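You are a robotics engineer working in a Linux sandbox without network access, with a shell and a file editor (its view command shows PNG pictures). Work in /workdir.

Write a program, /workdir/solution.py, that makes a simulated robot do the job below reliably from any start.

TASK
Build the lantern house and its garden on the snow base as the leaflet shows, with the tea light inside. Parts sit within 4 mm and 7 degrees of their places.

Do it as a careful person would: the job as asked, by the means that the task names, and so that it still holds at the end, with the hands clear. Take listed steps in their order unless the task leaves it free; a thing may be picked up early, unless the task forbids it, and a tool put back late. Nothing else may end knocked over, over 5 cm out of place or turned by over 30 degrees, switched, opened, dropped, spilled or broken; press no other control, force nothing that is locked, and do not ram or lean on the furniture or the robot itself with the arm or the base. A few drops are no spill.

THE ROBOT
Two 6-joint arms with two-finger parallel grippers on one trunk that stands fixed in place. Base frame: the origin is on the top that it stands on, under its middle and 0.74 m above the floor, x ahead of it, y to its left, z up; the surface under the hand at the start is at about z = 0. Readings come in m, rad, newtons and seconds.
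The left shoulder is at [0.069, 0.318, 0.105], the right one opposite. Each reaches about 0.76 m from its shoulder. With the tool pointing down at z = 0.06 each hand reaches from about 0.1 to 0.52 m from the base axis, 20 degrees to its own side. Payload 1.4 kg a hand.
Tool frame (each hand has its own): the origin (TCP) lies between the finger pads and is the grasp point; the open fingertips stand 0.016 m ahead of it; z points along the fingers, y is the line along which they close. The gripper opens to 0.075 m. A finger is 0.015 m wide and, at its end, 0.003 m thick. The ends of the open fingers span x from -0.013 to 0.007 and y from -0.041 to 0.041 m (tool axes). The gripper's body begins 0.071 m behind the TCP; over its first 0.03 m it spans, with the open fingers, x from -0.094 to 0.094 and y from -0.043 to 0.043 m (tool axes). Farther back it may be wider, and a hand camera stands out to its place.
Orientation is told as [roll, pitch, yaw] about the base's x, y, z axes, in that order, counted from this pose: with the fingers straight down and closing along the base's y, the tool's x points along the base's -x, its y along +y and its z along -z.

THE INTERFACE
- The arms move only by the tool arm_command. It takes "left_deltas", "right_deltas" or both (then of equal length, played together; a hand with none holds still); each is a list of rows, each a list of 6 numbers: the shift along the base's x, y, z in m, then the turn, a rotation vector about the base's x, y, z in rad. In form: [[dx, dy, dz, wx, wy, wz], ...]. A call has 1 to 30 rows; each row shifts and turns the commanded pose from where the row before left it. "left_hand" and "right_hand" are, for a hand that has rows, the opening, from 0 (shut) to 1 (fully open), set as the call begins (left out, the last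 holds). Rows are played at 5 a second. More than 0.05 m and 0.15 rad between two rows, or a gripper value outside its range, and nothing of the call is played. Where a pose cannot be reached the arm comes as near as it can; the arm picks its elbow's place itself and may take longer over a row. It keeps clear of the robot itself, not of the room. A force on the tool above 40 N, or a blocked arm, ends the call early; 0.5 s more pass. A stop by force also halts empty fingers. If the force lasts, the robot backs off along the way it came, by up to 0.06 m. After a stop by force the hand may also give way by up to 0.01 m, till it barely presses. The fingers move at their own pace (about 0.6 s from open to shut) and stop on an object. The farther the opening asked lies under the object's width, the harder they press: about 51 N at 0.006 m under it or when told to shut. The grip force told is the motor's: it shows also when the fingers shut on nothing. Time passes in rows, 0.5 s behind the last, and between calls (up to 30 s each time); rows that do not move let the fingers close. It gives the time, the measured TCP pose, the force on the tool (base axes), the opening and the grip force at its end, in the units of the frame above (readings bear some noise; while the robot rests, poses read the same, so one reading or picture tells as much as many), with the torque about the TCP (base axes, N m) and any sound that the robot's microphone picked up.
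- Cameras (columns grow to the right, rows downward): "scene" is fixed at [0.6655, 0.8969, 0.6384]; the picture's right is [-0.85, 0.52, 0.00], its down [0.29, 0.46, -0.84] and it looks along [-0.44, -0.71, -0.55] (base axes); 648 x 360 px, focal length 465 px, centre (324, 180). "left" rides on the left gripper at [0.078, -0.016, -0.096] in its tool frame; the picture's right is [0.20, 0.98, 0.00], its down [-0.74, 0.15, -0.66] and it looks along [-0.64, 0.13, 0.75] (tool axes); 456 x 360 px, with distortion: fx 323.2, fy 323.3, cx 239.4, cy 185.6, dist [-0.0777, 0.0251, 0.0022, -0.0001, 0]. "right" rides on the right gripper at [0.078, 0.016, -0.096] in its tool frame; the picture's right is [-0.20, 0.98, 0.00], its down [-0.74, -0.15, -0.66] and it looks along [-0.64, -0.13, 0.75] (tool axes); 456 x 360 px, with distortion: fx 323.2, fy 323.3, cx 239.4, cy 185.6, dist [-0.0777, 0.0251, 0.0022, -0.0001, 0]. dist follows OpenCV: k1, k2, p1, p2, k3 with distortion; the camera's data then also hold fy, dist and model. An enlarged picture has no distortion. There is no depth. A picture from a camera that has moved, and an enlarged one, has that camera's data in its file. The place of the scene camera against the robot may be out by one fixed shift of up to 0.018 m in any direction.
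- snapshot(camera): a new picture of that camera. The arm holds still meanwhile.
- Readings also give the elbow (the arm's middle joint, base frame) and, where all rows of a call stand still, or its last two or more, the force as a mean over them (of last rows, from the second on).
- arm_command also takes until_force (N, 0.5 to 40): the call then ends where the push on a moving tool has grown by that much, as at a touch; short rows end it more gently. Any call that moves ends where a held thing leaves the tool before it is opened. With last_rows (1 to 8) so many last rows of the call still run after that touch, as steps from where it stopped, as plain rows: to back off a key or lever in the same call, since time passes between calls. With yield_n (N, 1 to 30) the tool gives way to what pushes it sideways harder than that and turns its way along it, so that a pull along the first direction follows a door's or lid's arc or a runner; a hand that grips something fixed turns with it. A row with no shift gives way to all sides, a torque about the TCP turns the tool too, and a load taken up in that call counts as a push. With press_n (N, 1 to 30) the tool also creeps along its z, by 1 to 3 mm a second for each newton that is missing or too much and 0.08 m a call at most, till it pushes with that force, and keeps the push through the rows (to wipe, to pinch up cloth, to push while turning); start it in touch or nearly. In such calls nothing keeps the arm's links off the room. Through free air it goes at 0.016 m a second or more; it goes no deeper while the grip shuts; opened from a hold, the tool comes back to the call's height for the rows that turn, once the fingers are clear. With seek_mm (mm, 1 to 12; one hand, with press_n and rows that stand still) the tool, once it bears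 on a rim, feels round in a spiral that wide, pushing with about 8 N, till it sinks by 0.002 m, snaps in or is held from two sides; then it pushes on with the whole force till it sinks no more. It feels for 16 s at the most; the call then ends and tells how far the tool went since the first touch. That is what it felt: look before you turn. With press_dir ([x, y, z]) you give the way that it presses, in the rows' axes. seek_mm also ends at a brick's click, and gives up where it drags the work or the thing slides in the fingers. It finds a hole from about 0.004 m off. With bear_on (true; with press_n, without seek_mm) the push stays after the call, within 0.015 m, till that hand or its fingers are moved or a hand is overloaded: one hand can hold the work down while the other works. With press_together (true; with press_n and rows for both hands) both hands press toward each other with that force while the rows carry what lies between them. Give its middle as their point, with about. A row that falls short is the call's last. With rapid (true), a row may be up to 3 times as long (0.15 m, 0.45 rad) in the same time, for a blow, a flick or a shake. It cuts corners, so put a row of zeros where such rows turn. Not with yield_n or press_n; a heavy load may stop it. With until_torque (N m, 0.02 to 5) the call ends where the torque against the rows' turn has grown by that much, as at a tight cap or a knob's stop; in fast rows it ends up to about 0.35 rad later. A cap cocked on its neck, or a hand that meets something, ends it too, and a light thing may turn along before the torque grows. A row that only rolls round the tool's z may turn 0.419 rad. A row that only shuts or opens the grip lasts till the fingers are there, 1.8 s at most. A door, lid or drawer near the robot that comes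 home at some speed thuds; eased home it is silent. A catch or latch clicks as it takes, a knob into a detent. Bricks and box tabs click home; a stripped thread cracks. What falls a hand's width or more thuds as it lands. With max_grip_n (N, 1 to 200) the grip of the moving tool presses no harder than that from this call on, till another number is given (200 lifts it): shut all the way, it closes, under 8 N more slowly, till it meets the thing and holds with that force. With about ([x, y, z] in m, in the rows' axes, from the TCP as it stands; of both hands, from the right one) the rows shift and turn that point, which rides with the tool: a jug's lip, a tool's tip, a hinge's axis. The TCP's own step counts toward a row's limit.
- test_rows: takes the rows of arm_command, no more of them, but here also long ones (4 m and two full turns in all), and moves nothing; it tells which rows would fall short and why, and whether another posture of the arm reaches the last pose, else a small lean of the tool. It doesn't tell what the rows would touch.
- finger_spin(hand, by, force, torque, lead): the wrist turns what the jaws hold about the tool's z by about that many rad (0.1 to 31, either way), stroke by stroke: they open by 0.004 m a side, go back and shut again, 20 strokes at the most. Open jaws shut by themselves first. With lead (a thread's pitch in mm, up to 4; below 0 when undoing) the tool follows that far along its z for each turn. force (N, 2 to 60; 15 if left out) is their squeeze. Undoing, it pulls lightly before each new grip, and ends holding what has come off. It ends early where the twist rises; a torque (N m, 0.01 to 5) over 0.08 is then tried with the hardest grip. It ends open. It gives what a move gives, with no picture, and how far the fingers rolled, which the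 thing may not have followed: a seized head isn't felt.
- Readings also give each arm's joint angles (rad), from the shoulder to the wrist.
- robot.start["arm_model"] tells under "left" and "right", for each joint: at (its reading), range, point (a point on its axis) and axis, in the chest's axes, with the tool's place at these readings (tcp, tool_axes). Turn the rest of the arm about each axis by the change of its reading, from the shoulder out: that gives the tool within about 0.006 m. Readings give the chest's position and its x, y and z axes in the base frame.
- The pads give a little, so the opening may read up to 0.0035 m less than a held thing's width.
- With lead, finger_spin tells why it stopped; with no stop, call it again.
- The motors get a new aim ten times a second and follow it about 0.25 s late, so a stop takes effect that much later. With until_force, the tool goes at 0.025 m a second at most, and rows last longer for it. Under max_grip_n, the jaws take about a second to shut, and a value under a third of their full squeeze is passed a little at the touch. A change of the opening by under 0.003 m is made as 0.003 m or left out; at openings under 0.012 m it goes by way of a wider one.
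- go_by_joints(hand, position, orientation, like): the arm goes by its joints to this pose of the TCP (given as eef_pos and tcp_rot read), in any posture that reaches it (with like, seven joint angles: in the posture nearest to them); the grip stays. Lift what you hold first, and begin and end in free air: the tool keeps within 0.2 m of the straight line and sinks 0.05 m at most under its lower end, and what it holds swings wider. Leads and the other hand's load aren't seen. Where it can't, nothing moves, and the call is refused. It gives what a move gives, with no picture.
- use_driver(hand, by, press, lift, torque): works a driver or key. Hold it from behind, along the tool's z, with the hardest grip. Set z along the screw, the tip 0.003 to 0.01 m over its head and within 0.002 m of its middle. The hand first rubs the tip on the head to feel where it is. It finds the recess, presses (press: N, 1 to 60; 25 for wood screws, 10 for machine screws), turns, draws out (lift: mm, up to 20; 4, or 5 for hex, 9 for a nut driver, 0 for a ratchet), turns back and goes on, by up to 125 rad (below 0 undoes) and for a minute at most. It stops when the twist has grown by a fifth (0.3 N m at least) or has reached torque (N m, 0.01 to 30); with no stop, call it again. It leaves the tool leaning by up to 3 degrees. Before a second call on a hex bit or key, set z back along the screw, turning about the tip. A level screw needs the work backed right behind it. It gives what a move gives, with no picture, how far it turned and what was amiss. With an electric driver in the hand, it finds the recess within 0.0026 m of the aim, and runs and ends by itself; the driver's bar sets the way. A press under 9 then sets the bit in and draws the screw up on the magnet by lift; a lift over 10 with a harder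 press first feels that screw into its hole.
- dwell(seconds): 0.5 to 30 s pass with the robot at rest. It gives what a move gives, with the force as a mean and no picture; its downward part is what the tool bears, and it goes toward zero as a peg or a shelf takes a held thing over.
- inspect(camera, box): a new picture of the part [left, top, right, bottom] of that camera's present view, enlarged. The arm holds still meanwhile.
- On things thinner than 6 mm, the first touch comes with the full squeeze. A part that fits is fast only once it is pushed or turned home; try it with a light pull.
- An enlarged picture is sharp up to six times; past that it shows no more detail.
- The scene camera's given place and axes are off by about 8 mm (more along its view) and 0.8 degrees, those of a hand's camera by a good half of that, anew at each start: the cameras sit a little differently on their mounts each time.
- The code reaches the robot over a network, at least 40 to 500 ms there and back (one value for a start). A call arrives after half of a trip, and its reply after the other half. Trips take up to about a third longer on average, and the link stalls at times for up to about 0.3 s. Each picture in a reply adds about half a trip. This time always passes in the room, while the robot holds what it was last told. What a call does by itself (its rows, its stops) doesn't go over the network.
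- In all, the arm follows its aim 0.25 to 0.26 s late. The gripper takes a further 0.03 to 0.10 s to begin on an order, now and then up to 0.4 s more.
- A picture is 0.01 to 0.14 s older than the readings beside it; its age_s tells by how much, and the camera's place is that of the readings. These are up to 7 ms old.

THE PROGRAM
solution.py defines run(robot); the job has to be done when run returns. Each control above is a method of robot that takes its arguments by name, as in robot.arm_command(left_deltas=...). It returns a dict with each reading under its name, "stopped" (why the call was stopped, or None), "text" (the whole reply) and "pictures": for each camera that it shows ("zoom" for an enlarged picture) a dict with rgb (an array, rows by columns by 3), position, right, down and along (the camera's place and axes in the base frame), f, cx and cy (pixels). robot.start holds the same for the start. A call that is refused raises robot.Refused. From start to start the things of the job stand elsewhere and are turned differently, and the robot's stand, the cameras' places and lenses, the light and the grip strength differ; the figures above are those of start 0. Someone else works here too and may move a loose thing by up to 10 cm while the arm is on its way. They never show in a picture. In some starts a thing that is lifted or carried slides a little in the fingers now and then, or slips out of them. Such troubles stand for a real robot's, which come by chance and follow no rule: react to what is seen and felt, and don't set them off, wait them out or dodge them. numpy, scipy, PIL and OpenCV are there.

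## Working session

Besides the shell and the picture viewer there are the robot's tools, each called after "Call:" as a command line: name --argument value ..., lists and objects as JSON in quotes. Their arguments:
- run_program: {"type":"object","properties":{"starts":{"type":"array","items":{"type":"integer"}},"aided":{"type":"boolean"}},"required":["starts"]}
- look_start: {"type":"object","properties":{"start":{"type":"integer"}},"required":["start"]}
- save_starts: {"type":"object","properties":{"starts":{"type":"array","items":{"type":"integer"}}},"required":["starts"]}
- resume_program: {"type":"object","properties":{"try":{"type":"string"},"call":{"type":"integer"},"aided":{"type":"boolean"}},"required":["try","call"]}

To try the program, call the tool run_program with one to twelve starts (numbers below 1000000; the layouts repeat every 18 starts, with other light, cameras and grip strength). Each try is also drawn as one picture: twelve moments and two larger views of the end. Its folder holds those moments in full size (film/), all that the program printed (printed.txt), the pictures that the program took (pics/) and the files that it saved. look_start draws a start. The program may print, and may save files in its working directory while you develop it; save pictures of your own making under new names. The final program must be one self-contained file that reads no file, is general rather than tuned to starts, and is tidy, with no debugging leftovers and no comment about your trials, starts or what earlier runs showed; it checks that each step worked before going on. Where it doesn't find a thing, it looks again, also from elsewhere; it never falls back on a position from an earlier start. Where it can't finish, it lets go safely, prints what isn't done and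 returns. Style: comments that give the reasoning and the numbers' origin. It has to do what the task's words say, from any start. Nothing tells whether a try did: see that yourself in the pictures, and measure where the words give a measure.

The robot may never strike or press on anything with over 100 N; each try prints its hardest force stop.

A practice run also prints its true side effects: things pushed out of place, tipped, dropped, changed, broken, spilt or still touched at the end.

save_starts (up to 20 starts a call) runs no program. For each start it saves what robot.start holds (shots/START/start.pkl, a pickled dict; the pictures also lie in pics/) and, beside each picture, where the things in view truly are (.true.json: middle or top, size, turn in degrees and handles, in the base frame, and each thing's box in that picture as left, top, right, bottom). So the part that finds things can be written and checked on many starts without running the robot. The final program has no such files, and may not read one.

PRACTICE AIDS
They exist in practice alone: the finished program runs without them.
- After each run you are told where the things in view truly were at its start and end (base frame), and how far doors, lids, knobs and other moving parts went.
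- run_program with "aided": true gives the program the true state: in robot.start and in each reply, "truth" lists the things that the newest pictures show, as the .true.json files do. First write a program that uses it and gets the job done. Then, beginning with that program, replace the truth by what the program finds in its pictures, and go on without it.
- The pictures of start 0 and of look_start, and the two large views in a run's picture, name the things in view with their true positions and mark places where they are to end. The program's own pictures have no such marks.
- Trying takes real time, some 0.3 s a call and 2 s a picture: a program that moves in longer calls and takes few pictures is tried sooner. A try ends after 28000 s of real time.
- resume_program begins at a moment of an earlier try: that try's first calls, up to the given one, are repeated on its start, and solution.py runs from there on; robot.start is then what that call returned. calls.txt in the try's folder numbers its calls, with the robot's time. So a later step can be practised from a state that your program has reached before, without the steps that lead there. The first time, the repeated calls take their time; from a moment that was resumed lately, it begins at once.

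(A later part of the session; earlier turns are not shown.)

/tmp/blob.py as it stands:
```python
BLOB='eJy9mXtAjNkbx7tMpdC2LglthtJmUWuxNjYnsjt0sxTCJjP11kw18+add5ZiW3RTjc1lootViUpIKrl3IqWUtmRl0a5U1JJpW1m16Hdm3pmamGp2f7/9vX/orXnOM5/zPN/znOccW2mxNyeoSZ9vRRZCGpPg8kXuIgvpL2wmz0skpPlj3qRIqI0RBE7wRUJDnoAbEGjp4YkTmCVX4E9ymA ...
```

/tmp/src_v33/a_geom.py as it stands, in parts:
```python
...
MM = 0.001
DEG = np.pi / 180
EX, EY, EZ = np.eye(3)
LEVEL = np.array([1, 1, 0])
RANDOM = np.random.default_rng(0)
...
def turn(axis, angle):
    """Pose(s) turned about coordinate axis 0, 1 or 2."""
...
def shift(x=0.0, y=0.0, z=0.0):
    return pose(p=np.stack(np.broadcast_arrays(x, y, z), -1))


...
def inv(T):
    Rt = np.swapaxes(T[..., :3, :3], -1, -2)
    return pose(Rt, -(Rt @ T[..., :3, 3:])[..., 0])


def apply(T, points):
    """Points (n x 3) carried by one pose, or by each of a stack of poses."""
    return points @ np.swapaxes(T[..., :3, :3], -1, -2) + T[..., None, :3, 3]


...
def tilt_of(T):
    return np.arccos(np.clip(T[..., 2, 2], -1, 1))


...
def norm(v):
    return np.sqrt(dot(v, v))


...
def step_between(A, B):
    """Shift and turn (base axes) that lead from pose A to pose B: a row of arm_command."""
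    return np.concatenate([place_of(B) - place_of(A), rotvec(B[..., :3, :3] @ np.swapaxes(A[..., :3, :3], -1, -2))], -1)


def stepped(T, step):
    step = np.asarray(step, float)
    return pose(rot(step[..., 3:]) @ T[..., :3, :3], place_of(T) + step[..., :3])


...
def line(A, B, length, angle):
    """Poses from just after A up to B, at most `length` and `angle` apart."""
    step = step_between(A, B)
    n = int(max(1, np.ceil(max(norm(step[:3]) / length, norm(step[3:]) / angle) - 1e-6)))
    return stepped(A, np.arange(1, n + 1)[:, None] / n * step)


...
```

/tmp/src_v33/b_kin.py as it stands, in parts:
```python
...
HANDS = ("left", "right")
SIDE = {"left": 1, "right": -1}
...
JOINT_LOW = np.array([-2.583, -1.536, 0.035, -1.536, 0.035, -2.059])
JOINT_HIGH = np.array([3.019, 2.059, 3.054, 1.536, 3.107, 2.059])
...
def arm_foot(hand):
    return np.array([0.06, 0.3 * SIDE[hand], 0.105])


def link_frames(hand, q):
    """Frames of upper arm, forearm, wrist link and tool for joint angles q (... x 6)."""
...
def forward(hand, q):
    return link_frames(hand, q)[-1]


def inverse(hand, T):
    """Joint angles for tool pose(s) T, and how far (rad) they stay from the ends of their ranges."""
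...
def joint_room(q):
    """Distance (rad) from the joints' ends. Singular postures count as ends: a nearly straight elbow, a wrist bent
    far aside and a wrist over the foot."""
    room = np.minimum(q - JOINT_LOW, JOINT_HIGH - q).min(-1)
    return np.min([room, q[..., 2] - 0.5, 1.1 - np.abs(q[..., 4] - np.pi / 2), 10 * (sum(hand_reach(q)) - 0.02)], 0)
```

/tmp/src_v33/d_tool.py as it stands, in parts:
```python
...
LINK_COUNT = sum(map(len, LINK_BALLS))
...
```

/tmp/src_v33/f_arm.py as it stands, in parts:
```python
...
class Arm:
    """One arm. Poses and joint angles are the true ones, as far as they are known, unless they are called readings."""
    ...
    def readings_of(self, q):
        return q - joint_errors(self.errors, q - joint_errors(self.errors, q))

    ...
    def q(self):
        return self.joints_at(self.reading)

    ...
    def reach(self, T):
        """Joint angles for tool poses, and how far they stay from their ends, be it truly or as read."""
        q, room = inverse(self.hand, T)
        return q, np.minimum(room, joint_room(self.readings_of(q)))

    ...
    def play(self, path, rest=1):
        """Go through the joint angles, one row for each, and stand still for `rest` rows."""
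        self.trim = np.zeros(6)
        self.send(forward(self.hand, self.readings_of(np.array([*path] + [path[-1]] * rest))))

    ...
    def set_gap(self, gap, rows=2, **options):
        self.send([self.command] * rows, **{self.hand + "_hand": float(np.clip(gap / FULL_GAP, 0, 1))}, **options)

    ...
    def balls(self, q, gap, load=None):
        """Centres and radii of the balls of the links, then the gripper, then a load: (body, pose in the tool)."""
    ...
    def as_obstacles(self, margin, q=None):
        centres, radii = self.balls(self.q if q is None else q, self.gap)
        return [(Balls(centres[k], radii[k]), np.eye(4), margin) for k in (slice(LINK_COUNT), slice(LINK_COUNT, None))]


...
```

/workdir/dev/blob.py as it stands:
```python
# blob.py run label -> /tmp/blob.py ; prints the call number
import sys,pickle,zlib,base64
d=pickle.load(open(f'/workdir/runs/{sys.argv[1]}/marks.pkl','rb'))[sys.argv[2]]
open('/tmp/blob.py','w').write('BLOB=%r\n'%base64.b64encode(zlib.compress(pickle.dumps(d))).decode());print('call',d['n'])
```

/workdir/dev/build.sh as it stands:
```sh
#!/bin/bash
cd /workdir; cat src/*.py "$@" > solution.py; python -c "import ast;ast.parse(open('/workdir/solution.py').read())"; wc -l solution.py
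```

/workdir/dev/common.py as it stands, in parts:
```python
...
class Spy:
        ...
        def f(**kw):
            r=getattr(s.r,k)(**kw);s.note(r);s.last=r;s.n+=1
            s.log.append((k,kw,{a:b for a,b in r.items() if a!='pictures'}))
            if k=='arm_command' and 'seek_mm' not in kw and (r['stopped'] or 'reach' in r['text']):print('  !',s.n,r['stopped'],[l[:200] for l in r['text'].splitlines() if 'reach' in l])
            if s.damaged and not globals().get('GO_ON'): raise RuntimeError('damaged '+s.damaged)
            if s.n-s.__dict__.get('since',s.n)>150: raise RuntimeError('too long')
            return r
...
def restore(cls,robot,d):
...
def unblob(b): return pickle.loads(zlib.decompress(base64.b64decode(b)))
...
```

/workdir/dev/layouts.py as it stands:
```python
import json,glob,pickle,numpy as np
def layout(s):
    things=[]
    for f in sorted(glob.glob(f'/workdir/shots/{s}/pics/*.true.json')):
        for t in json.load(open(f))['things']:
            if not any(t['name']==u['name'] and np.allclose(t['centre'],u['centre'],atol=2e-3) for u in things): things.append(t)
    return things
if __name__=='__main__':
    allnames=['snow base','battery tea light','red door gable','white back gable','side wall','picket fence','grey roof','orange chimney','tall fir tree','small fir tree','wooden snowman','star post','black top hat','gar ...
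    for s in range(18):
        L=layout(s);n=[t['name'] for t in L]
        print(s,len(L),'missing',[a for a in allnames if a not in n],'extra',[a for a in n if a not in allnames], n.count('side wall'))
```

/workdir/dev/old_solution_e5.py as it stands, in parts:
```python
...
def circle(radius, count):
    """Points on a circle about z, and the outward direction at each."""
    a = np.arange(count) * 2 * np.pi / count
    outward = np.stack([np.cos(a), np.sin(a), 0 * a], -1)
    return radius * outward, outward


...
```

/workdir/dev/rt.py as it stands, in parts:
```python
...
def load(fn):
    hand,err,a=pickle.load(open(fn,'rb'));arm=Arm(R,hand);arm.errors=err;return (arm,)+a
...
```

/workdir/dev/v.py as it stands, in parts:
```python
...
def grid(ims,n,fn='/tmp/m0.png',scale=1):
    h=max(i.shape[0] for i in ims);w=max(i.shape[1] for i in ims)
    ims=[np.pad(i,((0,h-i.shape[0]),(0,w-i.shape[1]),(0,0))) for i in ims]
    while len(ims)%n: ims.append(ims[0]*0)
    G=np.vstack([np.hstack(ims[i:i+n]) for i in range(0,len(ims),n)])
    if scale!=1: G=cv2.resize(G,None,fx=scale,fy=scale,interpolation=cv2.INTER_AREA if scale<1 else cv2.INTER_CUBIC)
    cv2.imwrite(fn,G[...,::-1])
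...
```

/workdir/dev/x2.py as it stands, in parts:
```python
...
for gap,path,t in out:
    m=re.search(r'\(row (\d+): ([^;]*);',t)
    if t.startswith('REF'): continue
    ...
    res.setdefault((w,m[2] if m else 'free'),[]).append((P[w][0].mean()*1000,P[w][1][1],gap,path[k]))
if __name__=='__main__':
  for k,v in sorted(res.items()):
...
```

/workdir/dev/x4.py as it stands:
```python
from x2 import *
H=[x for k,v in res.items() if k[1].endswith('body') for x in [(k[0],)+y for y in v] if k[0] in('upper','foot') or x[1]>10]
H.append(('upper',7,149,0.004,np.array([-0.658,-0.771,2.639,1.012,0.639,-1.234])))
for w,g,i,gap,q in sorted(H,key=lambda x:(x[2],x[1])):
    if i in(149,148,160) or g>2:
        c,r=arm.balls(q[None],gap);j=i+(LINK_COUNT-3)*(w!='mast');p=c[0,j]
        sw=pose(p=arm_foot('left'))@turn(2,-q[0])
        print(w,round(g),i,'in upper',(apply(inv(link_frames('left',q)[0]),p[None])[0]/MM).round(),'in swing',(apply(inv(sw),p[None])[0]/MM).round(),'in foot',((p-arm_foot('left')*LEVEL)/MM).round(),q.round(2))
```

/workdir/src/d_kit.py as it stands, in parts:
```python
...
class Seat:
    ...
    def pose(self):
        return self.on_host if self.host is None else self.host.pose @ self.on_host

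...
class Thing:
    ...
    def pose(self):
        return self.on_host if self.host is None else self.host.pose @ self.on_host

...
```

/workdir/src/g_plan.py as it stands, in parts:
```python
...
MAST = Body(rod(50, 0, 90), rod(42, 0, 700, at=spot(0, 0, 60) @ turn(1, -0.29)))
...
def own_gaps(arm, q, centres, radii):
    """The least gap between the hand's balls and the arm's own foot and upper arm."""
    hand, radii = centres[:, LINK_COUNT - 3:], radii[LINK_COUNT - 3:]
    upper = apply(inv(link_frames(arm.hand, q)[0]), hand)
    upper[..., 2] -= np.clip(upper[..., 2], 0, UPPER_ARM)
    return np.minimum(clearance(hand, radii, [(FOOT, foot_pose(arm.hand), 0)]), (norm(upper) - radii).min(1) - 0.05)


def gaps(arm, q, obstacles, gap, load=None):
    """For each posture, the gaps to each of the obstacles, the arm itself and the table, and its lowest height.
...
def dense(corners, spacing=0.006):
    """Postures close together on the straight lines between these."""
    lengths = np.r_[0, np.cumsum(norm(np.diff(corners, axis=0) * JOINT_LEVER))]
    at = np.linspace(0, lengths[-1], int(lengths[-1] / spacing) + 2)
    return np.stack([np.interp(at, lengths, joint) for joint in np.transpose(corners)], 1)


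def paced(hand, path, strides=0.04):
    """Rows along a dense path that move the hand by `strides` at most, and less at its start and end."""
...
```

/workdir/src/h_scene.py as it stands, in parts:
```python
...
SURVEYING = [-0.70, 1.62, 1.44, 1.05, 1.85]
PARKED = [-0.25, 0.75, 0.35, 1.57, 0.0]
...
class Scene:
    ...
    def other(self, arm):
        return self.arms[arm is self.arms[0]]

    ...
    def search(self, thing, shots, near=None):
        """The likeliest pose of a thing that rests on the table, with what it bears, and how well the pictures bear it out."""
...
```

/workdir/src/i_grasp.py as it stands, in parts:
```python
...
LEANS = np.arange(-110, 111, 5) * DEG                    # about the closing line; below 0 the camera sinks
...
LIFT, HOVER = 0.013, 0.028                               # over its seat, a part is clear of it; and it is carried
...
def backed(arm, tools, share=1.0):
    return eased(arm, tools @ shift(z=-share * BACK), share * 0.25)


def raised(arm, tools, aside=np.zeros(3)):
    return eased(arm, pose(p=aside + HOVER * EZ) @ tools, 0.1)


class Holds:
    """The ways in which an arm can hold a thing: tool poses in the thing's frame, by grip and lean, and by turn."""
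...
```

```bash
cd /workdir/dev && export OMP_NUM_THREADS=1; cat x1.py; python x2.py; python x4.py; python - <<'E'
import pickle
out,oq=pickle.load(open('/workdir/runs/032_start0/self.pkl','rb'))
print(len(out))
for g,p,t in out[:4]: print(t[:600]);print()
E
```

```text
import pickle,re
def run(robot):
    sc=Scene.__new__(Scene);arms=[Arm(robot,h) for h in HANDS];arm,other=arms
    for a in arms:
        a.errors=np.zeros(14);q=a.q
        rise=inverse(a.hand,stepped(a.pose,np.r_[0.03*EZ,turn(2,-SIDE[a.hand]*q[0])[:3,:3]@EY*-0.12]))[0]
        a.play(paced(a.hand,dense([q,rise,[q[0],-0.5,1.6,1.3,*q[4:]],[q[0],*SURVEYING],np.r_[max(q[0],0),PARKED]])))
    arm.play(paced('left',dense([arm.q,[0.2,0.0,1.5,1.2,1.57,0]])));q0=inverse('left',arm.command)[0]
    out=[];obs=[(MAST,np.eye(4),0),*other.as_obstacles(0)]
    for gap in (0.05,0.017):
        arm.set_gap(gap,4);n=0
        while n<230:
            Q=RANDOM.uniform(JOINT_LOW,JOINT_HIGH,(4000,6));Q[:,0]=RANDOM.uniform(-0.8,2.4,4000);T=forward('left',Q)
            k=(joint_room(Q)>0.08)&(T[:,2,3]>0.0)&(T[:,2,3]<0.4)&(tilt_of(T)>1.3);Q=Q[k]
            g=gaps(arm,Q,obs,gap)[0];low=gaps(arm,Q,obs,gap)[1]
            for qb in Q[(g<-0.005)&(g>-0.03)&(low>0.005)]:
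                qa=qb+RANDOM.normal(size=(30,6))*0.3;ga=gaps(arm,qa,obs,gap)[0];qa=qa[(ga>0.039)&(joint_room(qa)>0.08)]
                if not len(qa): continue
                qa=qa[norm(qa-qb).argmin()];path=np.vstack([np.linspace(q0,qa,11)[1:],np.linspace(qa,qb,21)[1:]])
                if gaps(arm,path[:10],obs,gap)[0].min()<0.035 or joint_room(path).min()<0.06: continue
                Ts=np.concatenate([arm.command[None],forward('left',path)])
                try: t=robot.test_rows(left_deltas=step_between(Ts[:-1],Ts[1:]).round(4).tolist())['text']
                except robot.Refused as e: t='REF '+str(e)
                if n<3: print(t[:500])
                out.append((gap,path,t));n+=1
    pickle.dump((out,other.q),open('self.pkl','wb'))
('foot', "the arm would meet the robot's body") 8 [-9. -7. -2.  5. 15. 23.]
     top [(23, 3, 0.017), (11, 53, 0.017), (3, 4, 0.017), (-2, 149, 0.017), (-2, 53, 0.017), (-3, 140, 0.017), (-6, 149, 0.017), (-9, 139, 0.05)]
('mast', 'free') 124 [-28. -19. -10.  -6.  -4.  -2.]
('mast', 'the arm would meet the other arm') 3 [-9. -9. -6. -4. -3. -3.]
     top [(-3, 8, 0.05), (-6, 10, 0.017), (-9, 9, 0.05)]
('mast', "the arm would meet the robot's body") 92 [-31. -25. -18. -13.  -6.  51.]
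     top [(51, 10, 0.017), (39, 160, 0.017), (-2, 65, 0.05), (-2, 15, 0.017), (-3, 160, 0.017), (-3, 16, 0.05), (-5, 14, 0.05), (-5, 160, 0.05)]
('other', 'free') 1 [-9. -9. -9. -9. -9. -9.]
('other', 'the arm would meet the other arm') 91 [-17. -11.  -3.   3.  18.  37.]
     top [(37, 135, 0.05), (31, 160, 0.05), (31, 64, 0.017), (30, 64, 0.05), (25, 80, 0.05), (24, 14, 0.017), (23, 102, 0.017), (21, 14, 0.05)]
('other', "the arm would meet the robot's body") 1 [16. 16. 16. 16. 16. 16.]
     top [(16, 12, 0.017)]
('upper', 'free') 16 [-23. -14.  -6.  -5.  -4.  -4.]
('upper', "the arm would meet the robot's body") 137 [-17. -10.  -5.  -1.   3.  32.]
     top [(32, 49, 0.05), (22, 149, 0.05), (19, 49, 0.017), (14, 139, 0.017), (14, 149, 0.017), (13, 46, 0.05), (10, 149, 0.017), (6, 139, 0.05)]
14 48 43
foot 23 3 in upper [ 88.   4. -88.] in swing [118.   4. -77.] in foot [  50. -107.   28.] [ 1.16 -0.12  2.34  1.3   1.38 -1.16]
foot 3 4 in upper [  37.  -58. -110.] in swing [ 90. -58. -92.] in foot [  32. -102.   13.] [ 0.7  -0.33  2.56  1.04  1.31  0.48]
mast 51 10 in upper [242.   0. 192.] in swing [324.   0.  53.] in foot [  68. -317.  158.] [ 1.36  0.5   2.1  -0.8   2.14  1.  ]
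other 16 12 in upper [165. 150. 597.] in swing [638. 150.  33.] in foot [ 249. -607.  138.] [ 1.41  1.25  1.04 -1.05  2.42 -1.69]
upper 13 46 in upper [ 47. -49. -34.] in swing [ 68. -49. -33.] in foot [ 42. -72.  72.] [ 0.42 -0.03  2.58  1.25  0.73  1.22]
upper 19 49 in upper [ 79. -16. -14.] in swing [ 99. -16.  10.] in foot [-28. -97. 115.] [ 1.69 -0.3   2.43  1.33  1.52  1.29]
upper 32 49 in upper [ 73. -60.  12.] in swing [ 93. -60.   8.] in foot [ -22. -109.  113.] [1.2  0.06 2.44 1.38 0.79 0.63]
upper 2 50 in upper [ 46. -29. -34.] in swing [ 74. -29.  17.] in foot [ 57. -56. 122.] [ 0.4  -0.94  2.57  1.13  1.13  0.5 ]
foot 11 53 in upper [  39.   68. -101.] in swing [ 73.  68. -94.] in foot [46. 89. 11.] [-0.34 -0.14  2.53  1.18  2.2   1.  ]
upper 5 98 in upper [ 39.  45. -27.] in swing [ 65.  45. -14.] in foot [57. 55. 91.] [-0.17 -0.29  2.6   1.14  2.08 -0.67]
upper 3 128 in upper [ 49. -28. -27.] in swing [ 76. -28.   5.] in foot [ 45. -67. 110.] [ 0.63 -0.58  2.6   1.1   1.21  0.62]
upper 3 128 in upper [ 18. -62.  -9.] in swing [ 38. -62.   8.] in foot [-36. -64. 113.] [ 1.06 -0.89  2.74  1.16  0.72  0.5 ]
upper 4 128 in upper [ 50. -32. -23.] in swing [ 74. -32.  11.] in foot [-17. -79. 116.] [ 1.37 -0.63  2.59  1.13  1.36  0.99]
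upper 5 139 in upper [ 79. -19. -24.] in swing [ 78. -19.  58.] in foot [ 10. -80. 163.] [ 1.21 -1.08  2.82  0.96  0.76  1.53]
upper 6 139 in upper [ 75. -20. -35.] in swing [ 96. -20.  33.] in foot [  4. -98. 138.] [ 1.32 -0.85  2.88  0.8   0.69  0.61]
upper 14 139 in upper [ 88.  15. -29.] in swing [109.  15.  26.] in foot [ 93.  59. 131.] [-0.43 -0.61  2.81  0.88  2.2  -0.81]
upper -17 149 in upper [47. -8. 72.] in swing [34. -8. 85.] in foot [ 33.  14. 190.] [-0.62 -0.41  2.32  1.26  1.68 -0.02]
upper -17 149 in upper [ 21. -44.  75.] in swing [ 16. -44.  78.] in foot [ 33. -34. 183.] [-0.41 -0.32  2.51  1.23  1.07 -0.  ]
upper -15 149 in upper [ 15. -50.  52.] in swing [ 17. -50.  54.] in foot [ 20. -49. 159.] [-0.07 -0.35  2.55  1.15  1.35  0.16]
upper -14 149 in upper [ 24. -46.  32.] in swing [ 15. -46.  40.] in foot [-44. -20. 145.] [ 1.46 -0.78  2.51  1.13  1.7   0.31]
upper -14 149 in upper [ 41. -34.  73.] in swing [ 20. -34.  84.] in foot [ 30. -26. 189.] [-0.31 -0.5   2.39  1.23  0.9  -0.18]
upper -14 149 in upper [ 45. -21.  24.] in swing [ 56. -21.  36.] in foot [ 55.  24. 141.] [-0.77 -0.31  2.34  1.4   2.42  0.78]
upper -12 149 in upper [38. 40. 88.] in swing [-13.  40.  90.] in foot [ 29.  31. 195.] [ 1.07 -0.76  2.36  1.38  1.56 -0.46]
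upper -12 149 in upper [54. -8. 59.] in swing [45. -8. 76.] in foot [ 40. -21. 181.] [ 0.3  -0.43  2.32  1.17  1.54 -0.09]
upper -11 149 in upper [48. 27. 51.] in swing [42. 27. 67.] in foot [ 47.  17. 172.] [ 0.22 -0.44  2.35  1.21  1.31 -0.49]
upper -10 149 in upper [43. 35. 67.] in swing [54. 35. 72.] in foot [ 62. -18. 177.] [ 0.86 -0.13  2.33  1.35  1.23 -0.61]
upper -10 149 in upper [54.  5. 27.] in swing [49.  5. 54.] in foot [ 27. -41. 159.] [ 1.08 -0.61  2.3   1.38  0.6  -0.99]
upper -10 149 in upper [57. -5. 20.] in swing [67. -5. 38.] in foot [ 59.  31. 143.] [-0.56 -0.33  2.34  1.17  2.37  0.45]
upper -10 149 in upper [ 29. -45. -17.] in swing [ 53. -45.   9.] in foot [  5. -69. 114.] [ 0.79 -0.82  2.53  1.14  2.19  0.75]
upper -9 149 in upper [ 43. -35.  -9.] in swing [ 50. -35.  32.] in foot [ 12. -60. 137.] [ 0.76 -1.02  2.52  0.86  1.71  0.22]
upper -9 149 in upper [51. 26. 35.] in swing [57. 26. 50.] in foot [ 62.  -7. 155.] [ 0.53 -0.33  2.33  1.26  0.97 -0.74]
upper -9 149 in upper [ 54. -20.   5.] in swing [ 57. -20.  39.] in foot [ 60.   3. 144.] [-0.37 -0.72  2.43  0.93  1.85  0.17]
upper -9 149 in upper [ 55. -16.  62.] in swing [  6. -16.  82.] in foot [ -2. -17. 187.] [ 0.51 -0.9   2.29  1.24  0.81 -0.42]
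upper -9 149 in upper [50. 29. 10.] in swing [47. 29. 43.] in foot [ 53.  13. 148.] [ 0.32 -0.82  2.38  1.24  0.86 -0.92]
upper -8 149 in upper [ 33.  45. -16.] in swing [56. 45. -2.] in foot [ 69.  21. 103.] [ 0.38 -0.39  2.48  1.35  0.82 -1.31]
upper -8 149 in upper [ 22. -50. -15.] in swing [ 47. -50.  -1.] in foot [ 29. -62. 104.] [ 0.32 -0.58  2.57  1.04  2.03  0.6 ]
upper -8 149 in upper [ 39. -35. -23.] in swing [ 60. -35.  21.] in foot [ 64. -28. 126.] [-0.11 -1.01  2.47  1.34  2.41  1.08]
upper -8 149 in upper [29. 51. 63.] in swing [21. 51. 69.] in foot [ 26. -48. 174.] [ 2.25 -0.41  2.41  1.43  1.18 -0.81]
upper -8 149 in upper [ 23.  42. -33.] in swing [ 58.  42. -13.] in foot [20. 69. 92.] [-0.66 -0.64  2.57  1.15  0.86 -1.15]
upper -7 149 in upper [ 30. -51.  22.] in swing [ 34. -51.  35.] in foot [ -6. -61. 140.] [ 0.69 -0.55  2.57  0.86  0.76 -0.06]
upper -7 149 in upper [59. -1. 20.] in swing [51. -1. 54.] in foot [ 50.   4. 159.] [-0.1  -0.73  2.38  0.96  1.42 -0.2 ]
upper -7 149 in upper [46. 36.  5.] in swing [61. 36. 21.] in foot [ 57.  41. 126.] [-0.1  -0.37  2.4   1.25  0.88 -1.  ]
upper -7 149 in upper [56. -1. 20.] in swing [31. -1. 59.] in foot [ -1. -31. 164.] [ 1.57 -1.05  2.39  0.98  1.86  0.02]
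upper -7 149 in upper [51. 29. 35.] in swing [39. 29. 59.] in foot [ 19. -44. 164.] [ 1.81 -0.65  2.4   1.04  1.75 -0.27]
upper -7 149 in upper [44. 40. 34.] in swing [38. 40. 53.] in foot [ 55.  -1. 158.] [ 0.83 -0.59  2.38  1.24  1.12 -0.74]
upper -7 149 in upper [59.  3. 46.] in swing [76.  3. 49.] in foot [ 76.   8. 154.] [-0.07 -0.06  2.27  1.31  2.46  0.44]
upper -7 149 in upper [ 57. -14.  -6.] in swing [ 66. -14.  33.] in foot [-50. -46. 138.] [ 2.18 -0.71  2.38  1.17  2.43  0.67]
upper -7 149 in upper [56. -5. 11.] in swing [41. -5. 52.] in foot [ 24. -34. 157.] [ 0.81 -1.    2.4   0.98  0.94 -0.44]
upper -7 149 in upper [ 44.  20. -32.] in swing [66. 20. 30.] in foot [  1. -69. 135.] [ 1.85 -1.2   2.51  0.96  0.84 -0.83]
upper -7 149 in upper [ 18. -56. -11.] in swing [ 39. -56.   9.] in foot [-26. -63. 114.] [ 1.   -0.99  2.58  1.1   2.02  0.67]
upper -7 149 in upper [38. 47. 62.] in swing [-12.  47.  66.] in foot [ -3.  49. 171.] [ 0.18 -1.    2.43  1.18  1.86 -0.38]
upper -6 149 in upper [ 52. -27.  38.] in swing [ 65. -27.  46.] in foot [ 13. -70. 151.] [ 1.   -0.16  2.39  1.04  1.22 -0.09]
foot -6 149 in upper [ 48. -42.  11.] in swing [ 35. -42.  46.] in foot [-31. -45. 151.] [ 1.31 -1.03  2.5   0.83  0.8  -0.14]
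upper -6 149 in upper [ 25.  39. -39.] in swing [66. 39.  3.] in foot [ 45.  62. 108.] [-0.42 -1.07  2.62  0.85  1.1  -0.75]
upper -6 149 in upper [ 19. -57.   3.] in swing [ 24. -57.  19.] in foot [-29. -54. 124.] [ 0.9  -1.21  2.61  0.9   1.5   0.29]
upper -6 149 in upper [61. -3. 25.] in swing [63. -3. 51.] in foot [ 45. -44. 156.] [ 0.73 -0.49  2.37  0.98  1.58 -0.11]
upper -5 149 in upper [24. 56. 30.] in swing [13. 56. 38.] in foot [ 56. -13. 143.] [ 1.58 -0.86  2.54  1.08  1.6  -0.57]
upper -5 149 in upper [  1. -60.  16.] in swing [  7. -60.   9.] in foot [ 42. -44. 114.] [-0.65 -1.    2.71  0.83  0.94  0.1 ]
upper -5 149 in upper [53. 31. 39.] in swing [56. 31. 56.] in foot [ 21. -60. 161.] [ 1.74 -0.37  2.37  1.11  1.44 -0.45]
upper -5 149 in upper [ 58.   8. -17.] in swing [72.  8. 31.] in foot [ 68.  26. 136.] [-0.26 -0.81  2.48  0.77  2.07  0.06]
upper -5 149 in upper [ 45.  13. -39.] in swing [70. 13. 32.] in foot [ 66.  27. 137.] [-0.2  -1.28  2.59  0.61  1.88 -0.09]
upper -5 149 in upper [61.  5. 22.] in swing [73.  5. 38.] in foot [ 71. -18. 143.] [ 0.32 -0.27  2.35  1.04  2.21  0.18]
upper -4 149 in upper [ 13. -60.  21.] in swing [ 16. -60.  25.] in foot [-50. -37. 130.] [ 1.2  -0.7   2.68  0.78  0.58 -0.01]
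upper -4 149 in upper [ 41. -49.  51.] in swing [ 34. -49.  64.] in foot [-35. -48. 169.] [ 1.25 -0.45  2.39  1.28  1.83  0.41]
upper -3 149 in upper [  8.  56. -28.] in swing [49. 56. -2.] in foot [ 13.  73. 103.] [-0.55 -1.22  2.72  0.67  1.73 -0.5 ]
upper -3 149 in upper [60. -0. -9.] in swing [61. -0. 45.] in foot [ 54.  29. 150.] [-0.5  -0.98  2.38  1.14  0.59 -0.92]
upper -3 149 in upper [20. 60. -7.] in swing [35. 60. 15.] in foot [ 53. -45. 120.] [ 1.75 -1.12  2.6   0.97  1.37 -0.75]
upper -2 149 in upper [ 27.  54. -18.] in swing [50. 54. 12.] in foot [  6. -74. 117.] [ 2.31 -1.    2.64  0.72  1.77 -0.47]
upper -2 149 in upper [36. 52. 51.] in swing [34. 52. 61.] in foot [ 61.  11. 166.] [ 0.82 -0.39  2.5   1.02  2.48 -0.18]
upper -2 149 in upper [44. 45. -2.] in swing [56. 45. 24.] in foot [ 67.  29. 129.] [ 0.27 -0.63  2.55  0.73  2.43 -0.12]
upper -2 149 in upper [ 61. -17.  -6.] in swing [ 68. -17.  39.] in foot [ 59.  37. 144.] [-0.8  -0.78  2.45  0.8   1.23 -0.17]
foot -2 149 in upper [36. 59. 37.] in swing [ 5. 59. 50.] in foot [ 45.  39. 155.] [ 0.76 -1.05  2.55  0.9   2.43 -0.28]
upper -2 149 in upper [53. 33. 10.] in swing [72. 33. 16.] in foot [ 79.   5. 121.] [ 0.37 -0.11  2.46  0.86  2.26 -0.08]
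upper -1 149 in upper [ 44. -15. -45.] in swing [ 82. -15.  -8.] in foot [ 24. -80.  97.] [ 1.1  -0.66  2.6   0.57  1.35 -0.12]
upper -1 149 in upper [ 46.  23. -39.] in swing [81. 23.  2.] in foot [ -4. -84. 107.] [ 1.9  -0.74  2.58  0.65  2.41  0.13]
upper -1 149 in upper [ 47.   0. -45.] in swing [80.  0. 23.] in foot [ 11. -80. 128.] [ 1.44 -1.13  2.58  0.64  2.04  0.11]
upper -1 149 in upper [ 28. -24. -54.] in swing [ 80. -24. -11.] in foot [-52. -65.  94.] [ 1.96 -0.92  2.63  0.79  2.22  0.51]
upper 0 149 in upper [ 54.   4. -38.] in swing [ 84.   4. -15.] in foot [84. -7. 90.] [ 0.13 -0.39  2.51  0.84  0.77 -0.7 ]
upper 0 149 in upper [37. 53. 27.] in swing [35. 53. 43.] in foot [ 63.   7. 148.] [ 0.88 -0.6   2.54  0.86  2.47 -0.2 ]
upper 1 149 in upper [ 42.  -5. -52.] in swing [ 77.  -5. -35.] in foot [ 59. -50.  70.] [ 0.64 -0.34  2.56  0.85  0.59 -0.83]
upper 1 149 in upper [41. 54. 31.] in swing [32. 54. 50.] in foot [ 56.  30. 155.] [ 0.55 -0.68  2.52  0.9   2.33 -0.26]
upper 1 149 in upper [ 25. -57. -28.] in swing [ 56. -57.  11.] in foot [ 37. -70. 116.] [ 0.29 -1.12  2.71  0.49  0.68 -0.02]
upper 2 149 in upper [ 59.  -9. -32.] in swing [87. -9. 11.] in foot [-23. -84. 116.] [ 1.74 -0.66  2.52  0.65  1.53 -0.08]
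upper 3 149 in upper [ 48.  14. -44.] in swing [84. 14. 11.] in foot [ 48. -71. 116.] [ 1.14 -0.9   2.58  0.6   1.46 -0.29]
upper 4 149 in upper [ 53. -43.  81.] in swing [ 81. -43.  75.] in foot [-20. -90. 180.] [1.3  0.1  2.33 1.24 1.17 0.03]
upper 7 149 in upper [ 21.  19. -70.] in swing [ 84.  19. -35.] in foot [55. 66. 70.] [-0.66 -0.77  2.64  1.01  0.64 -1.23]
upper 10 149 in upper [  5.  20. -73.] in swing [ 80.  20. -42.] in foot [55. 62. 63.] [-0.6  -0.89  2.7   0.92  0.68 -1.13]
upper 14 149 in upper [ 44. -67.  48.] in swing [ 50. -67.  57.] in foot [-24. -80. 162.] [ 0.92 -0.26  2.43  1.24  1.67  0.48]
upper 22 149 in upper [  9.  39. -77.] in swing [ 87.  39. -39.] in foot [32. 90. 66.] [-0.8  -0.93  2.72  0.89  0.83 -1.16]
mast 39 160 in upper [ 276. -133.  347.] in swing [ 213. -133.  400.] in foot [-128. -216.  505.] [ 1.55 -0.22  1.55 -1.13  0.8   1.26]
473
every row is in reach

left hand would fall short: row 27, 28, 29 (row 27: the arm would meet the robot's body; short by 0.003 m and 0.017 rad; no clear posture reaches the last pose from here; it does with the tool turned by [0.175, 0.175, -0.052] rad about the base axes)

left hand would fall short: row 23, 24, 25, 26, 27, 28, 29, 30 (row 23: the arm would meet the robot's body; short by 0.008 m and 0.035 rad; another posture of the arm reaches the last pose)

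left hand would fall short: row 26, 27, 28, 29, 30 (row 26: the arm would meet the robot's body; short by 0.005 m and 0.017 rad; no clear posture reaches the last pose from here)
```

```bash
cd /workdir && python dev/blob.py 033_start20 fence && cat > dev/x10.py <<'E'
def run(robot):
    class D: n=0;truth={}
    sc=restore(Job,D(),unblob(BLOB));f=sc.things['fence'];a=sc.arms[0]
    arms=[Arm(robot,h) for h in HANDS];arm,other=arms
    for b in arms:
        b.errors=np.zeros(14);q=b.q
        rise=inverse(b.hand,stepped(b.pose,np.r_[0.03*EZ,turn(2,-SIDE[b.hand]*q[0])[:3,:3]@EY*-0.12]))[0]
        b.play(paced(b.hand,dense([q,rise,[q[0],-0.5,1.6,1.3,*q[4:]],[q[0],*SURVEYING],np.r_[max(q[0],0),PARKED]])))
    arm.play(paced('left',dense([arm.q,[0.0,0.0,1.5,1.2,1.57,0]])));q0=inverse('left',arm.command)[0];arm.set_gap(0.017,4)
    def test(path):
        Ts=np.concatenate([arm.command[None],forward('left',path)])
        try: return robot.test_rows(left_deltas=step_between(Ts[:-1],Ts[1:]).round(4).tolist())['text']
        except robot.Refused as e: return 'REF '+str(e)
    own=lambda Q:own_gaps(arm,Q,*arm.balls(Q,0.017))
    H=Holds(a,f,[]);T=f.home.pose;spec=[];out=[]
    for g,lo,hi in ((0,-62,-18),(1,8,66)):
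        for k in range(len(H.tools)):
            lean=LEANS[k%len(LEANS)]/DEG
            if not lo<lean<hi or not np.isfinite(H.prices[k,g]): continue
            tool=T@H.tools[k,g];res=[]
            for ways in ([backed(a,tool,s) for s in (1,.75,.5,.25,0)],[raised(a,tool),shift(z=0.02)@tool,shift(z=LIFT)@tool,shift(z=0.006)@tool,tool]):
                Q=a.readings_of(a.reach(np.array(ways))[0]);qa=Q[0]+[0,0.5,-0.5,0,0,0]
                path=np.vstack([np.linspace(q0,qa,13)[1:],np.linspace(qa,Q[0],14)[1:-1],Q,Q[-1:]]);t=test(path);out.append((0.017,path,t))
                m=re.search(r'short: row ([\d, ]+)\(row \d+: ([^;]*)',t);res.append(((own(Q)/MM).round().astype(int),m and (m[1],m[2][-8:])))
            spec.append((g,k//len(LEANS),round(lean),res))
    n=0
    while n<900:
        Q=RANDOM.uniform(JOINT_LOW,JOINT_HIGH,(20000,6));Q[:,0]=RANDOM.uniform(-1.6,2.2,len(Q));T=forward('left',Q)
        k=(joint_room(Q)>0.06)&(T[:,2,3]>0.0)&(T[:,2,3]<0.2)&(tilt_of(T)>1.9);Q=Q[k]
        g=own(Q);G,low=gaps(arm,Q,[(MAST,np.eye(4),0.02),*other.as_obstacles(0.04)],0.017)
        for qb in Q[(g<-0.008)&(g>-0.03)&(low>0.0)&(G[:,:3].min(1)>0.01)]:
            qa=qb+RANDOM.normal(size=(60,6))*0.3;qa=qa[(own(qa)>0.039)&(joint_room(qa)>0.06)]
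            if not len(qa): continue
            qa=qa[norm(qa-qb).argmin()];path=np.vstack([np.linspace(q0,qa,11)[1:],np.linspace(qa,qb,21)[1:]])
            if own(path[:10]).min()<0.035 or joint_room(path).min()<0.04: continue
            out.append((0.017,path,test(path)));n+=1
    pickle.dump((out,spec),open('self.pkl','wb'));print(len(out))
E
dev/build.sh dev/common.py /tmp/blob.py dev/x10.py
```

```text
call 432
2335 solution.py
```

Call:
run_program --starts '[20]' --aided true

```text
start 20: the program ran to its end; ended at 166 s after 1040 calls; force stops 0; side effects: none; picture: runs/034_start20/film.png
truly, at the start (base frame, m): snow base middle [0.316, 0.303, 0.01], turned -41.0 degrees; battery tea light middle [0.136, 0.25, 0.019], turned 159.0 degrees; red door gable middle [0.508, 0.407, 0.066], turned -124.0 degrees; white back gable middle [0.553, 0.377, 0.066], turned -124.0 degrees; side wall middle [0.416, 0.469, 0.043], turned -124.0 degrees; side wall middle [0.462, 0.438, 0.043], turned -124.0 degrees; picket fence middle [0.371, 0.499, 0.029], turned -124.0 degrees; grey roof middle [0.431, 0.12, 0.04], turned -135.0 degrees; orange chimney middle [0.174, 0.202, 0.021], turned 3.0 degrees; tall fir tree middle [0.287, 0.078, 0.055], turned -62.0 degrees; small fir tree middle [-0.039, 0.102, 0.038], turned -55.0 degrees; wooden snowman middle [0.22, 0.16, 0.038], turned 156.0 degrees; star post middle [0.198, -0.031, 0.063], turned -134.0 degrees; black top hat middle [0.083, -0.051, 0.009], turned -85.0 degrees; garden block middle [0.223, -0.006, 0.008], turned -134.0 degrees; lantern house leaflet middle [0.55, -0.005, 0.133], turned -136.0 degrees
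truly, at the end (base frame, m): snow base middle [0.316, 0.303, 0.01], turned -41.0 degrees; battery tea light middle [0.136, 0.25, 0.019], turned 159.0 degrees; red door gable middle [0.508, 0.407, 0.066], turned -124.0 degrees; white back gable middle [0.553, 0.377, 0.066], turned -124.0 degrees; side wall middle [0.416, 0.469, 0.043], turned -124.0 degrees; side wall middle [0.462, 0.438, 0.043], turned -124.0 degrees; picket fence middle [0.371, 0.499, 0.029], turned -124.0 degrees; grey roof middle [0.431, 0.12, 0.04], turned -135.0 degrees; orange chimney middle [0.174, 0.202, 0.021], turned 3.0 degrees; tall fir tree middle [0.287, 0.078, 0.055], turned -62.0 degrees; small fir tree middle [-0.039, 0.102, 0.038], turned -55.0 degrees; wooden snowman middle [0.22, 0.16, 0.038], turned 156.0 degrees; black top hat middle [0.083, -0.051, 0.009], turned -85.0 degrees; wall block middle [0.466, 0.435, 0.008], turned -124.0 degrees; lantern house leaflet middle [0.55, -0.005, 0.133], turned -136.0 degrees; garden block middle [0.223, -0.006, 0.008], turned -134.0 degrees
1034
```

```bash
cd /workdir/dev; python - <<'E'
import pickle
out,spec=pickle.load(open('/workdir/runs/034_start20/self.pkl','rb'))
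for g,gr,lean,res in spec:
    print(g,gr,lean,'| back',res[0][0],res[0][1],'| up',res[1][0],res[1][1])
E
```

```text
0 0 -60 | back [-3  0  5 -1 -4] ('11, 12, 13, 14, 15, 16, 17, 18, 19, 20, 21, 22, 23, 24, 25, 26, 27, 28, 29, 30 ', 'houlder)') | up [15 13  7  1 -4] ('23, 24, 25, 26, 27, 28, 29 ', "t's body")
0 0 -55 | back [-1  1  5 10  5] ('25, 26, 27, 28, 29 ', "t's body") | up [10 14 16 10  5] ('25, 26, 27, 28, 29 ', "t's body")
0 0 -50 | back [ 3  4  7 11 15] ('27, 28, 29 ', "t's body") | up [ 5  8 12 15 15] ('26, 27, 28, 29 ', "t's body")
0 0 -45 | back [ 7  7  8 10 13] ('28, 29 ', "t's body") | up [ 2  4  7 10 13] ('28, 29 ', "t's body")
0 0 -40 | back [8 6 5 6 8] None | up [0 2 3 6 8] None
0 0 -35 | back [10  6  3  3  4] None | up [1 1 2 3 4] None
0 0 -30 | back [13  8  4  2  2] None | up [4 2 2 2 2] None
0 0 -25 | back [17 12  7  3  2] None | up [8 5 3 2 2] None
0 0 -20 | back [20 15 10  6  3] None | up [12  9  7  5  3] None
0 1 -60 | back [2 6 5 2 3] ('12, 23, 24, 25, 26, 27, 28, 29 ', 'houlder)') | up [16 18 12  7  3] ('24, 25 ', "t's body")
0 1 -55 | back [ 5  8 13 12 10] ('24, 25, 26, 27, 28, 29 ', "t's body") | up [ 9 14 17 15 10] ('25, 26, 27, 28, 29 ', "t's body")
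0 1 -50 | back [ 8  8 11 14 17] ('27, 28, 29 ', "t's body") | up [ 4  7 11 15 17] ('26, 27, 28, 29 ', "t's body")
0 1 -45 | back [ 4  3  5  8 12] ('28, 29 ', "t's body") | up [ 0  3  6  9 12] ('28, 29 ', "t's body")
0 1 -40 | back [3 1 1 3 7] None | up [-1  0  2  4  7] None
0 1 -35 | back [5 2 0 1 3] None | up [0 0 0 1 3] None
0 1 -30 | back [9 4 1 0 1] None | up [3 1 1 1 1] None
0 1 -25 | back [14  9  5  2  1] None | up [8 5 3 2 1] None
0 1 -20 | back [18 14 10  6  4] None | up [13 10  7  5  4] None
0 2 -60 | back [ 8 11  8  8 11] ('23, 24, 25 ', "t's body") | up [17 19 17 14 11] None
0 2 -55 | back [10 13 15 17 16] ('24, 25, 26, 27, 28, 29 ', "t's body") | up [10 15 18 18 16] None
0 2 -50 | back [ 4  6  9 14 18] ('26, 27, 28, 29 ', "t's body") | up [ 4  8 12 16 18] None
0 2 -45 | back [ 0  1  3  7 13] None | up [ 1  3  6  9 13] None
0 2 -40 | back [ 0 -1  0  3  7] None | up [-1  1  2  5  7] None
0 2 -35 | back [ 2  0 -1  0  4] None | up [1 0 1 2 4] None
0 2 -30 | back [7 3 1 0 2] None | up [4 2 2 2 2] None
0 2 -25 | back [13  9  5  3  3] None | up [9 6 5 3 3] None
0 2 -20 | back [19 14 11  8  6] None | up [15 12  9  7  6] None
1 0 10 | back [ -7 -16 -15 -13  -9] ('25, 26, 27, 28, 29, 30 ', "t's body") | up [-10  -5  -7  -8  -9] ('29, 30 ', "t's body")
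1 0 15 | back [  0  -6 -10 -12 -10] ('26, 27, 28, 29, 30 ', "t's body") | up [-11  -9 -10 -10 -10] ('26, 27, 28, 29, 30 ', "t's body")
1 0 20 | back [ -6 -11 -13 -12  -9] ('26, 27, 28, 29, 30 ', "t's body") | up [-10 -11 -11 -10  -9] ('26, 27, 28, 29, 30 ', "t's body")
1 0 25 | back [-11 -14 -14 -11  -5] ('25, 26, 27, 28, 29, 30 ', "t's body") | up [-11 -11 -10  -8  -5] ('25, 26, 27, 28, 29, 30 ', "t's body")
1 0 30 | back [-13 -14 -11  -7   0] ('25, 26, 27, 28, 29, 30 ', "t's body") | up [-10  -9  -6  -3   0] ('25, 26, 27, 28, 29, 30 ', "t's body")
1 0 35 | back [-11 -10  -7  -2   5] ('25, 26, 27, 28, 29, 30 ', "t's body") | up [-7 -4 -1  2  5] ('25, 26, 27, 28 ', "t's body")
1 0 40 | back [-9 -7 -3  3  4] ('26, 27, 28, 29, 30 ', "t's body") | up [-3  1  4  5  4] None
1 0 45 | back [-6 -3  1  4  3] ('25, 26, 27, 28, 29, 30 ', "t's body") | up [2 6 5 4 3] None
1 0 50 | back [-3  0  5  5  4] ('23, 24, 25, 26, 27, 28, 29, 30 ', "t's body") | up [6 5 5 4 4] None
1 0 55 | back [-1  3  8  8  6] ('23, 24, 25, 26, 27, 28, 29, 30 ', "t's body") | up [6 6 6 6 6] None
1 0 60 | back [ 1  5  7  8 10] ('22, 23, 24, 25, 26, 27, 28, 29, 30 ', "t's body") | up [ 7  7  8  9 10] ('29, 30 ', "t's body")
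1 0 65 | back [ 3 -1  1  6 11] ('22, 23, 24, 25, 26, 27, 28, 29, 30 ', "t's body") | up [ 9 10 11 13 11] ('28, 29, 30 ', "t's body")
1 1 10 | back [  4  -2  -8 -13 -13] ('27, 28, 29, 30 ', "t's body") | up [-10  -9 -11 -12 -13] ('25, 26, 27, 28, 29, 30 ', "t's body")
1 1 15 | back [ -1  -8 -12 -14 -13] ('26, 27, 28, 29, 30 ', "t's body") | up [ -9 -12 -13 -14 -13] ('26, 27, 28, 29, 30 ', "t's body")
1 1 20 | back [ -6 -11 -14 -14 -11] ('26, 27, 28, 29, 30 ', "t's body") | up [-12 -14 -14 -13 -11] ('25, 26, 27, 28, 29, 30 ', "t's body")
1 1 25 | back [ -9 -13 -14 -12  -7] ('26, 27, 28, 29, 30 ', "t's body") | up [-13 -13 -12 -10  -7] ('25, 26, 27, 28, 29, 30 ', "t's body")
1 1 30 | back [ -9 -12 -11  -8  -3] ('26, 27, 28, 29, 30 ', "t's body") | up [-12 -10  -8  -6  -3] ('25, 26, 27, 28, 29, 30 ', "t's body")
1 1 35 | back [ -9 -10  -8  -4   2] ('26, 27, 28, 29, 30 ', "t's body") | up [-9 -6 -4 -1  2] ('25, 26, 27, 28, 29, 30 ', "t's body")
1 1 40 | back [-7 -7 -5  0  3] ('27, 28, 29, 30 ', "t's body") | up [-5 -3  0  3  3] ('26, 27, 28, 29, 30 ', "t's body")
1 1 45 | back [-5 -5 -1  4  5] ('24, 25, 26, 27, 28, 29, 30 ', "t's body") | up [-1  2  4  4  5] ('27, 28, 29, 30 ', "t's body")
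1 1 50 | back [-4 -2  1  6  7] ('23, 24, 25, 26, 27, 28, 29, 30 ', "t's body") | up [3 5 6 6 7] ('26, 27, 28, 29, 30 ', "t's body")
1 1 55 | back [-2  0  4  8  6] ('23, 24, 25, 26, 27, 28, 29, 30 ', "t's body") | up [6 7 8 9 6] ('25, 26, 27, 28, 29, 30 ', "t's body")
1 1 60 | back [0 2 4 0 3] ('22, 23, 24, 25, 26, 27, 28, 29, 30 ', "t's body") | up [ 8 10 10  5  3] ('26, 27, 28, 29, 30 ', "t's body")
1 1 65 | back [ 0 -2 -7 -3  2] ('22, 23, 24, 25, 26, 27, 28, 29, 30 ', "t's body") | up [11 10  7  4  2] ('27, 28, 29, 30 ', "t's body")
1 2 10 | back [ -3  -3  -9 -13 -14] ('27, 28, 29, 30 ', "t's body") | up [ -6 -10 -12 -14 -14] ('26, 27, 28, 29, 30 ', "t's body")
1 2 15 | back [ -6  -7 -12 -14 -14] ('26, 27, 28, 29, 30 ', "t's body") | up [-10 -12 -14 -14 -14] ('25, 26, 27, 28, 29, 30 ', "t's body")
1 2 20 | back [ -8  -9 -13 -13 -12] ('26, 27, 28, 29, 30 ', "t's body") | up [-12 -13 -13 -12 -12] ('25, 26, 27, 28, 29, 30 ', "t's body")
1 2 25 | back [-12 -10 -13 -12  -9] ('26, 27, 28, 29, 30 ', "t's body") | up [-12 -12 -12 -10  -9] ('25, 26, 27, 28, 29, 30 ', "t's body")
1 2 30 | back [-12 -10 -11  -9  -5] ('25, 26, 27, 28, 29, 30 ', "t's body") | up [-11 -10  -9  -7  -5] ('25, 26, 27, 28, 29, 30 ', "t's body")
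1 2 35 | back [-9 -8 -8 -6 -1] ('26, 27, 28, 29, 30 ', "t's body") | up [-9 -8 -5 -3 -1] ('26, 27, 28, 29, 30 ', "t's body")
1 2 40 | back [-6 -7 -6 -2  3] ('26, 27, 28, 29, 30 ', "t's body") | up [-6 -4 -2  0  3] ('26, 27, 28, 29, 30 ', "t's body")
1 2 45 | back [-4 -5 -3  0  6] ('24, 25, 26, 27, 28, 29, 30 ', "t's body") | up [-3 -1  2  4  6] ('25, 26, 27, 28, 29, 30 ', "t's body")
1 2 50 | back [-2 -2  0  3  9] ('23, 24, 25, 26, 27, 28, 29, 30 ', "t's body") | up [0 2 4 7 9] ('24, 25, 26, 27, 28, 29, 30 ', "t's body")
1 2 55 | back [-1 -1  1  5  1] ('23, 24, 25, 26, 27, 28, 29, 30 ', "t's body") | up [3 5 7 6 1] ('23, 24, 25, 26, 27, 28, 29, 30 ', "t's body")
1 2 60 | back [ 0  0  1 -2 -5] ('23, 24, 25, 26, 27, 28, 29, 30 ', "t's body") | up [ 5  7  5 -1 -5] ('23, 24, 25, 26, 27, 28, 29, 30 ', "t's body")
1 2 65 | back [  0  -5  -7 -12  -6] ('23, 24, 25, 26, 27, 28, 29, 30 ', "t's body") | up [ 7  5 -1 -3 -6] ('23, 24, 25, 26, 27, 28, 29, 30 ', "t's body")
```

```bash
cd /workdir/dev && export OMP_NUM_THREADS=1; cat > x11.py <<'E'
from lib import *
import re
arm=Arm.__new__(Arm);arm.hand='left'
out=pickle.load(open('/workdir/runs/034_start20/self.pkl','rb'))[0]
free,hit,pre=[],[],[];why={}
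for gap,path,t in out:
    if t.startswith('REF'): continue
    m=re.search(r'\(row (\d+): ([^;]*);',t);k=int(m[1])-1 if m else len(path)
    why[m and m[2]]=why.get(m and m[2],0)+1
    free+=list(path[max(10,k-6):k])
    if m and m[2].endswith("robot's body") and k>10: hit.append(path[k]);pre.append(path[k-1])
free,hit,pre=map(np.array,(free,hit,pre))
def frames(q):
    c,r=arm.balls(q,0.017);c,r=c[:,LINK_COUNT-3:],r[LINK_COUNT-3:]
    return {'foot':c-arm_foot('left')*LEVEL,'swing':apply(inv(pose(p=arm_foot('left'))@turn(2,-q[:,0])),c),'upper':apply(inv(link_frames('left',q)[0]),c)},r
if __name__=='__main__':
    print(why,len(free),len(hit))
    own=lambda Q:own_gaps(arm,Q,*arm.balls(Q,0.017))/MM
    print('hit',np.percentile(own((hit+pre)/2),[0,5,25,50,75,95,100]).round(),'free',np.percentile(own(free),[0,1,5,25]).round())
    F,r=frames(free);ims=[]
    for name,c in F.items():
        for ax,(i,j),lim in ((1,(0,2),25),(0,(1,2),25),(2,(0,1),15),(2,(0,1),15),(2,(0,1),15)):
            mid={'foot':[0,0,20,45,70],'swing':[0,0,-25,0,25],'upper':[0,0,0,50,100]}[name][len(ims)%5]*MM
            im=np.full((400,400,3),255,np.uint8);d=np.abs(c[...,ax]-mid);z0={'foot':60,'swing':0,'upper':50}[name] if ax!=2 else 0
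            for sel,col in ((np.arange(len(r))!=149,(150,150,150)),(np.arange(len(r))==149,(255,120,120))):
                for n,b in zip(*np.nonzero((d<r)&sel)):
                    p=c[n,b]/MM;cv2.circle(im,(int(200+1.5*p[i]),int(200-1.5*(p[j]-z0))),int(1.5*np.sqrt(r[b]**2-d[n,b]**2)/MM),col,-1)
            for v in range(-100,101,50):
                cv2.line(im,(int(200+1.5*v),0),(int(200+1.5*v),399),(0,160,0),1);cv2.line(im,(0,int(200+1.5*v)),(399,int(200+1.5*v)),(0,160,0),1)
            cv2.putText(im,f'{name} {"xyz"[i]}{"xyz"[j]} at {mid*1000:.0f} z0 {z0}',(4,16),0,0.5,(0,0,255),1);ims.append(im)
    grid(ims,5)
E
python x11.py; cat v.py
```

```text
{'joint 4, 6 at its end (1 is at the shoulder)': 1, "the arm would meet the robot's body": 951, None: 81, 'joint 6 at its end (1 is at the shoulder)': 1} 6042 931
hit [-22. -13.  -8.  -4.  -0.  16.  37.] free [-20. -13.  -8.   1.]
import sys;sys.path.insert(0,'/workdir/dev')
from core0 import *
def grid(ims,n,fn='/tmp/m0.png',scale=1):
    h=max(i.shape[0] for i in ims);w=max(i.shape[1] for i in ims)
    ims=[np.pad(i,((0,h-i.shape[0]),(0,w-i.shape[1]),(0,0))) for i in ims]
    while len(ims)%n: ims.append(ims[0]*0)
    G=np.vstack([np.hstack(ims[i:i+n]) for i in range(0,len(ims),n)])
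    if scale!=1: G=cv2.resize(G,None,fx=scale,fy=scale,interpolation=cv2.INTER_AREA if scale<1 else cv2.INTER_CUBIC)
    cv2.imwrite(fn,G[...,::-1])
def gam(im,g=0.55): return (255*(im/255.)**g).astype(np.uint8)
```

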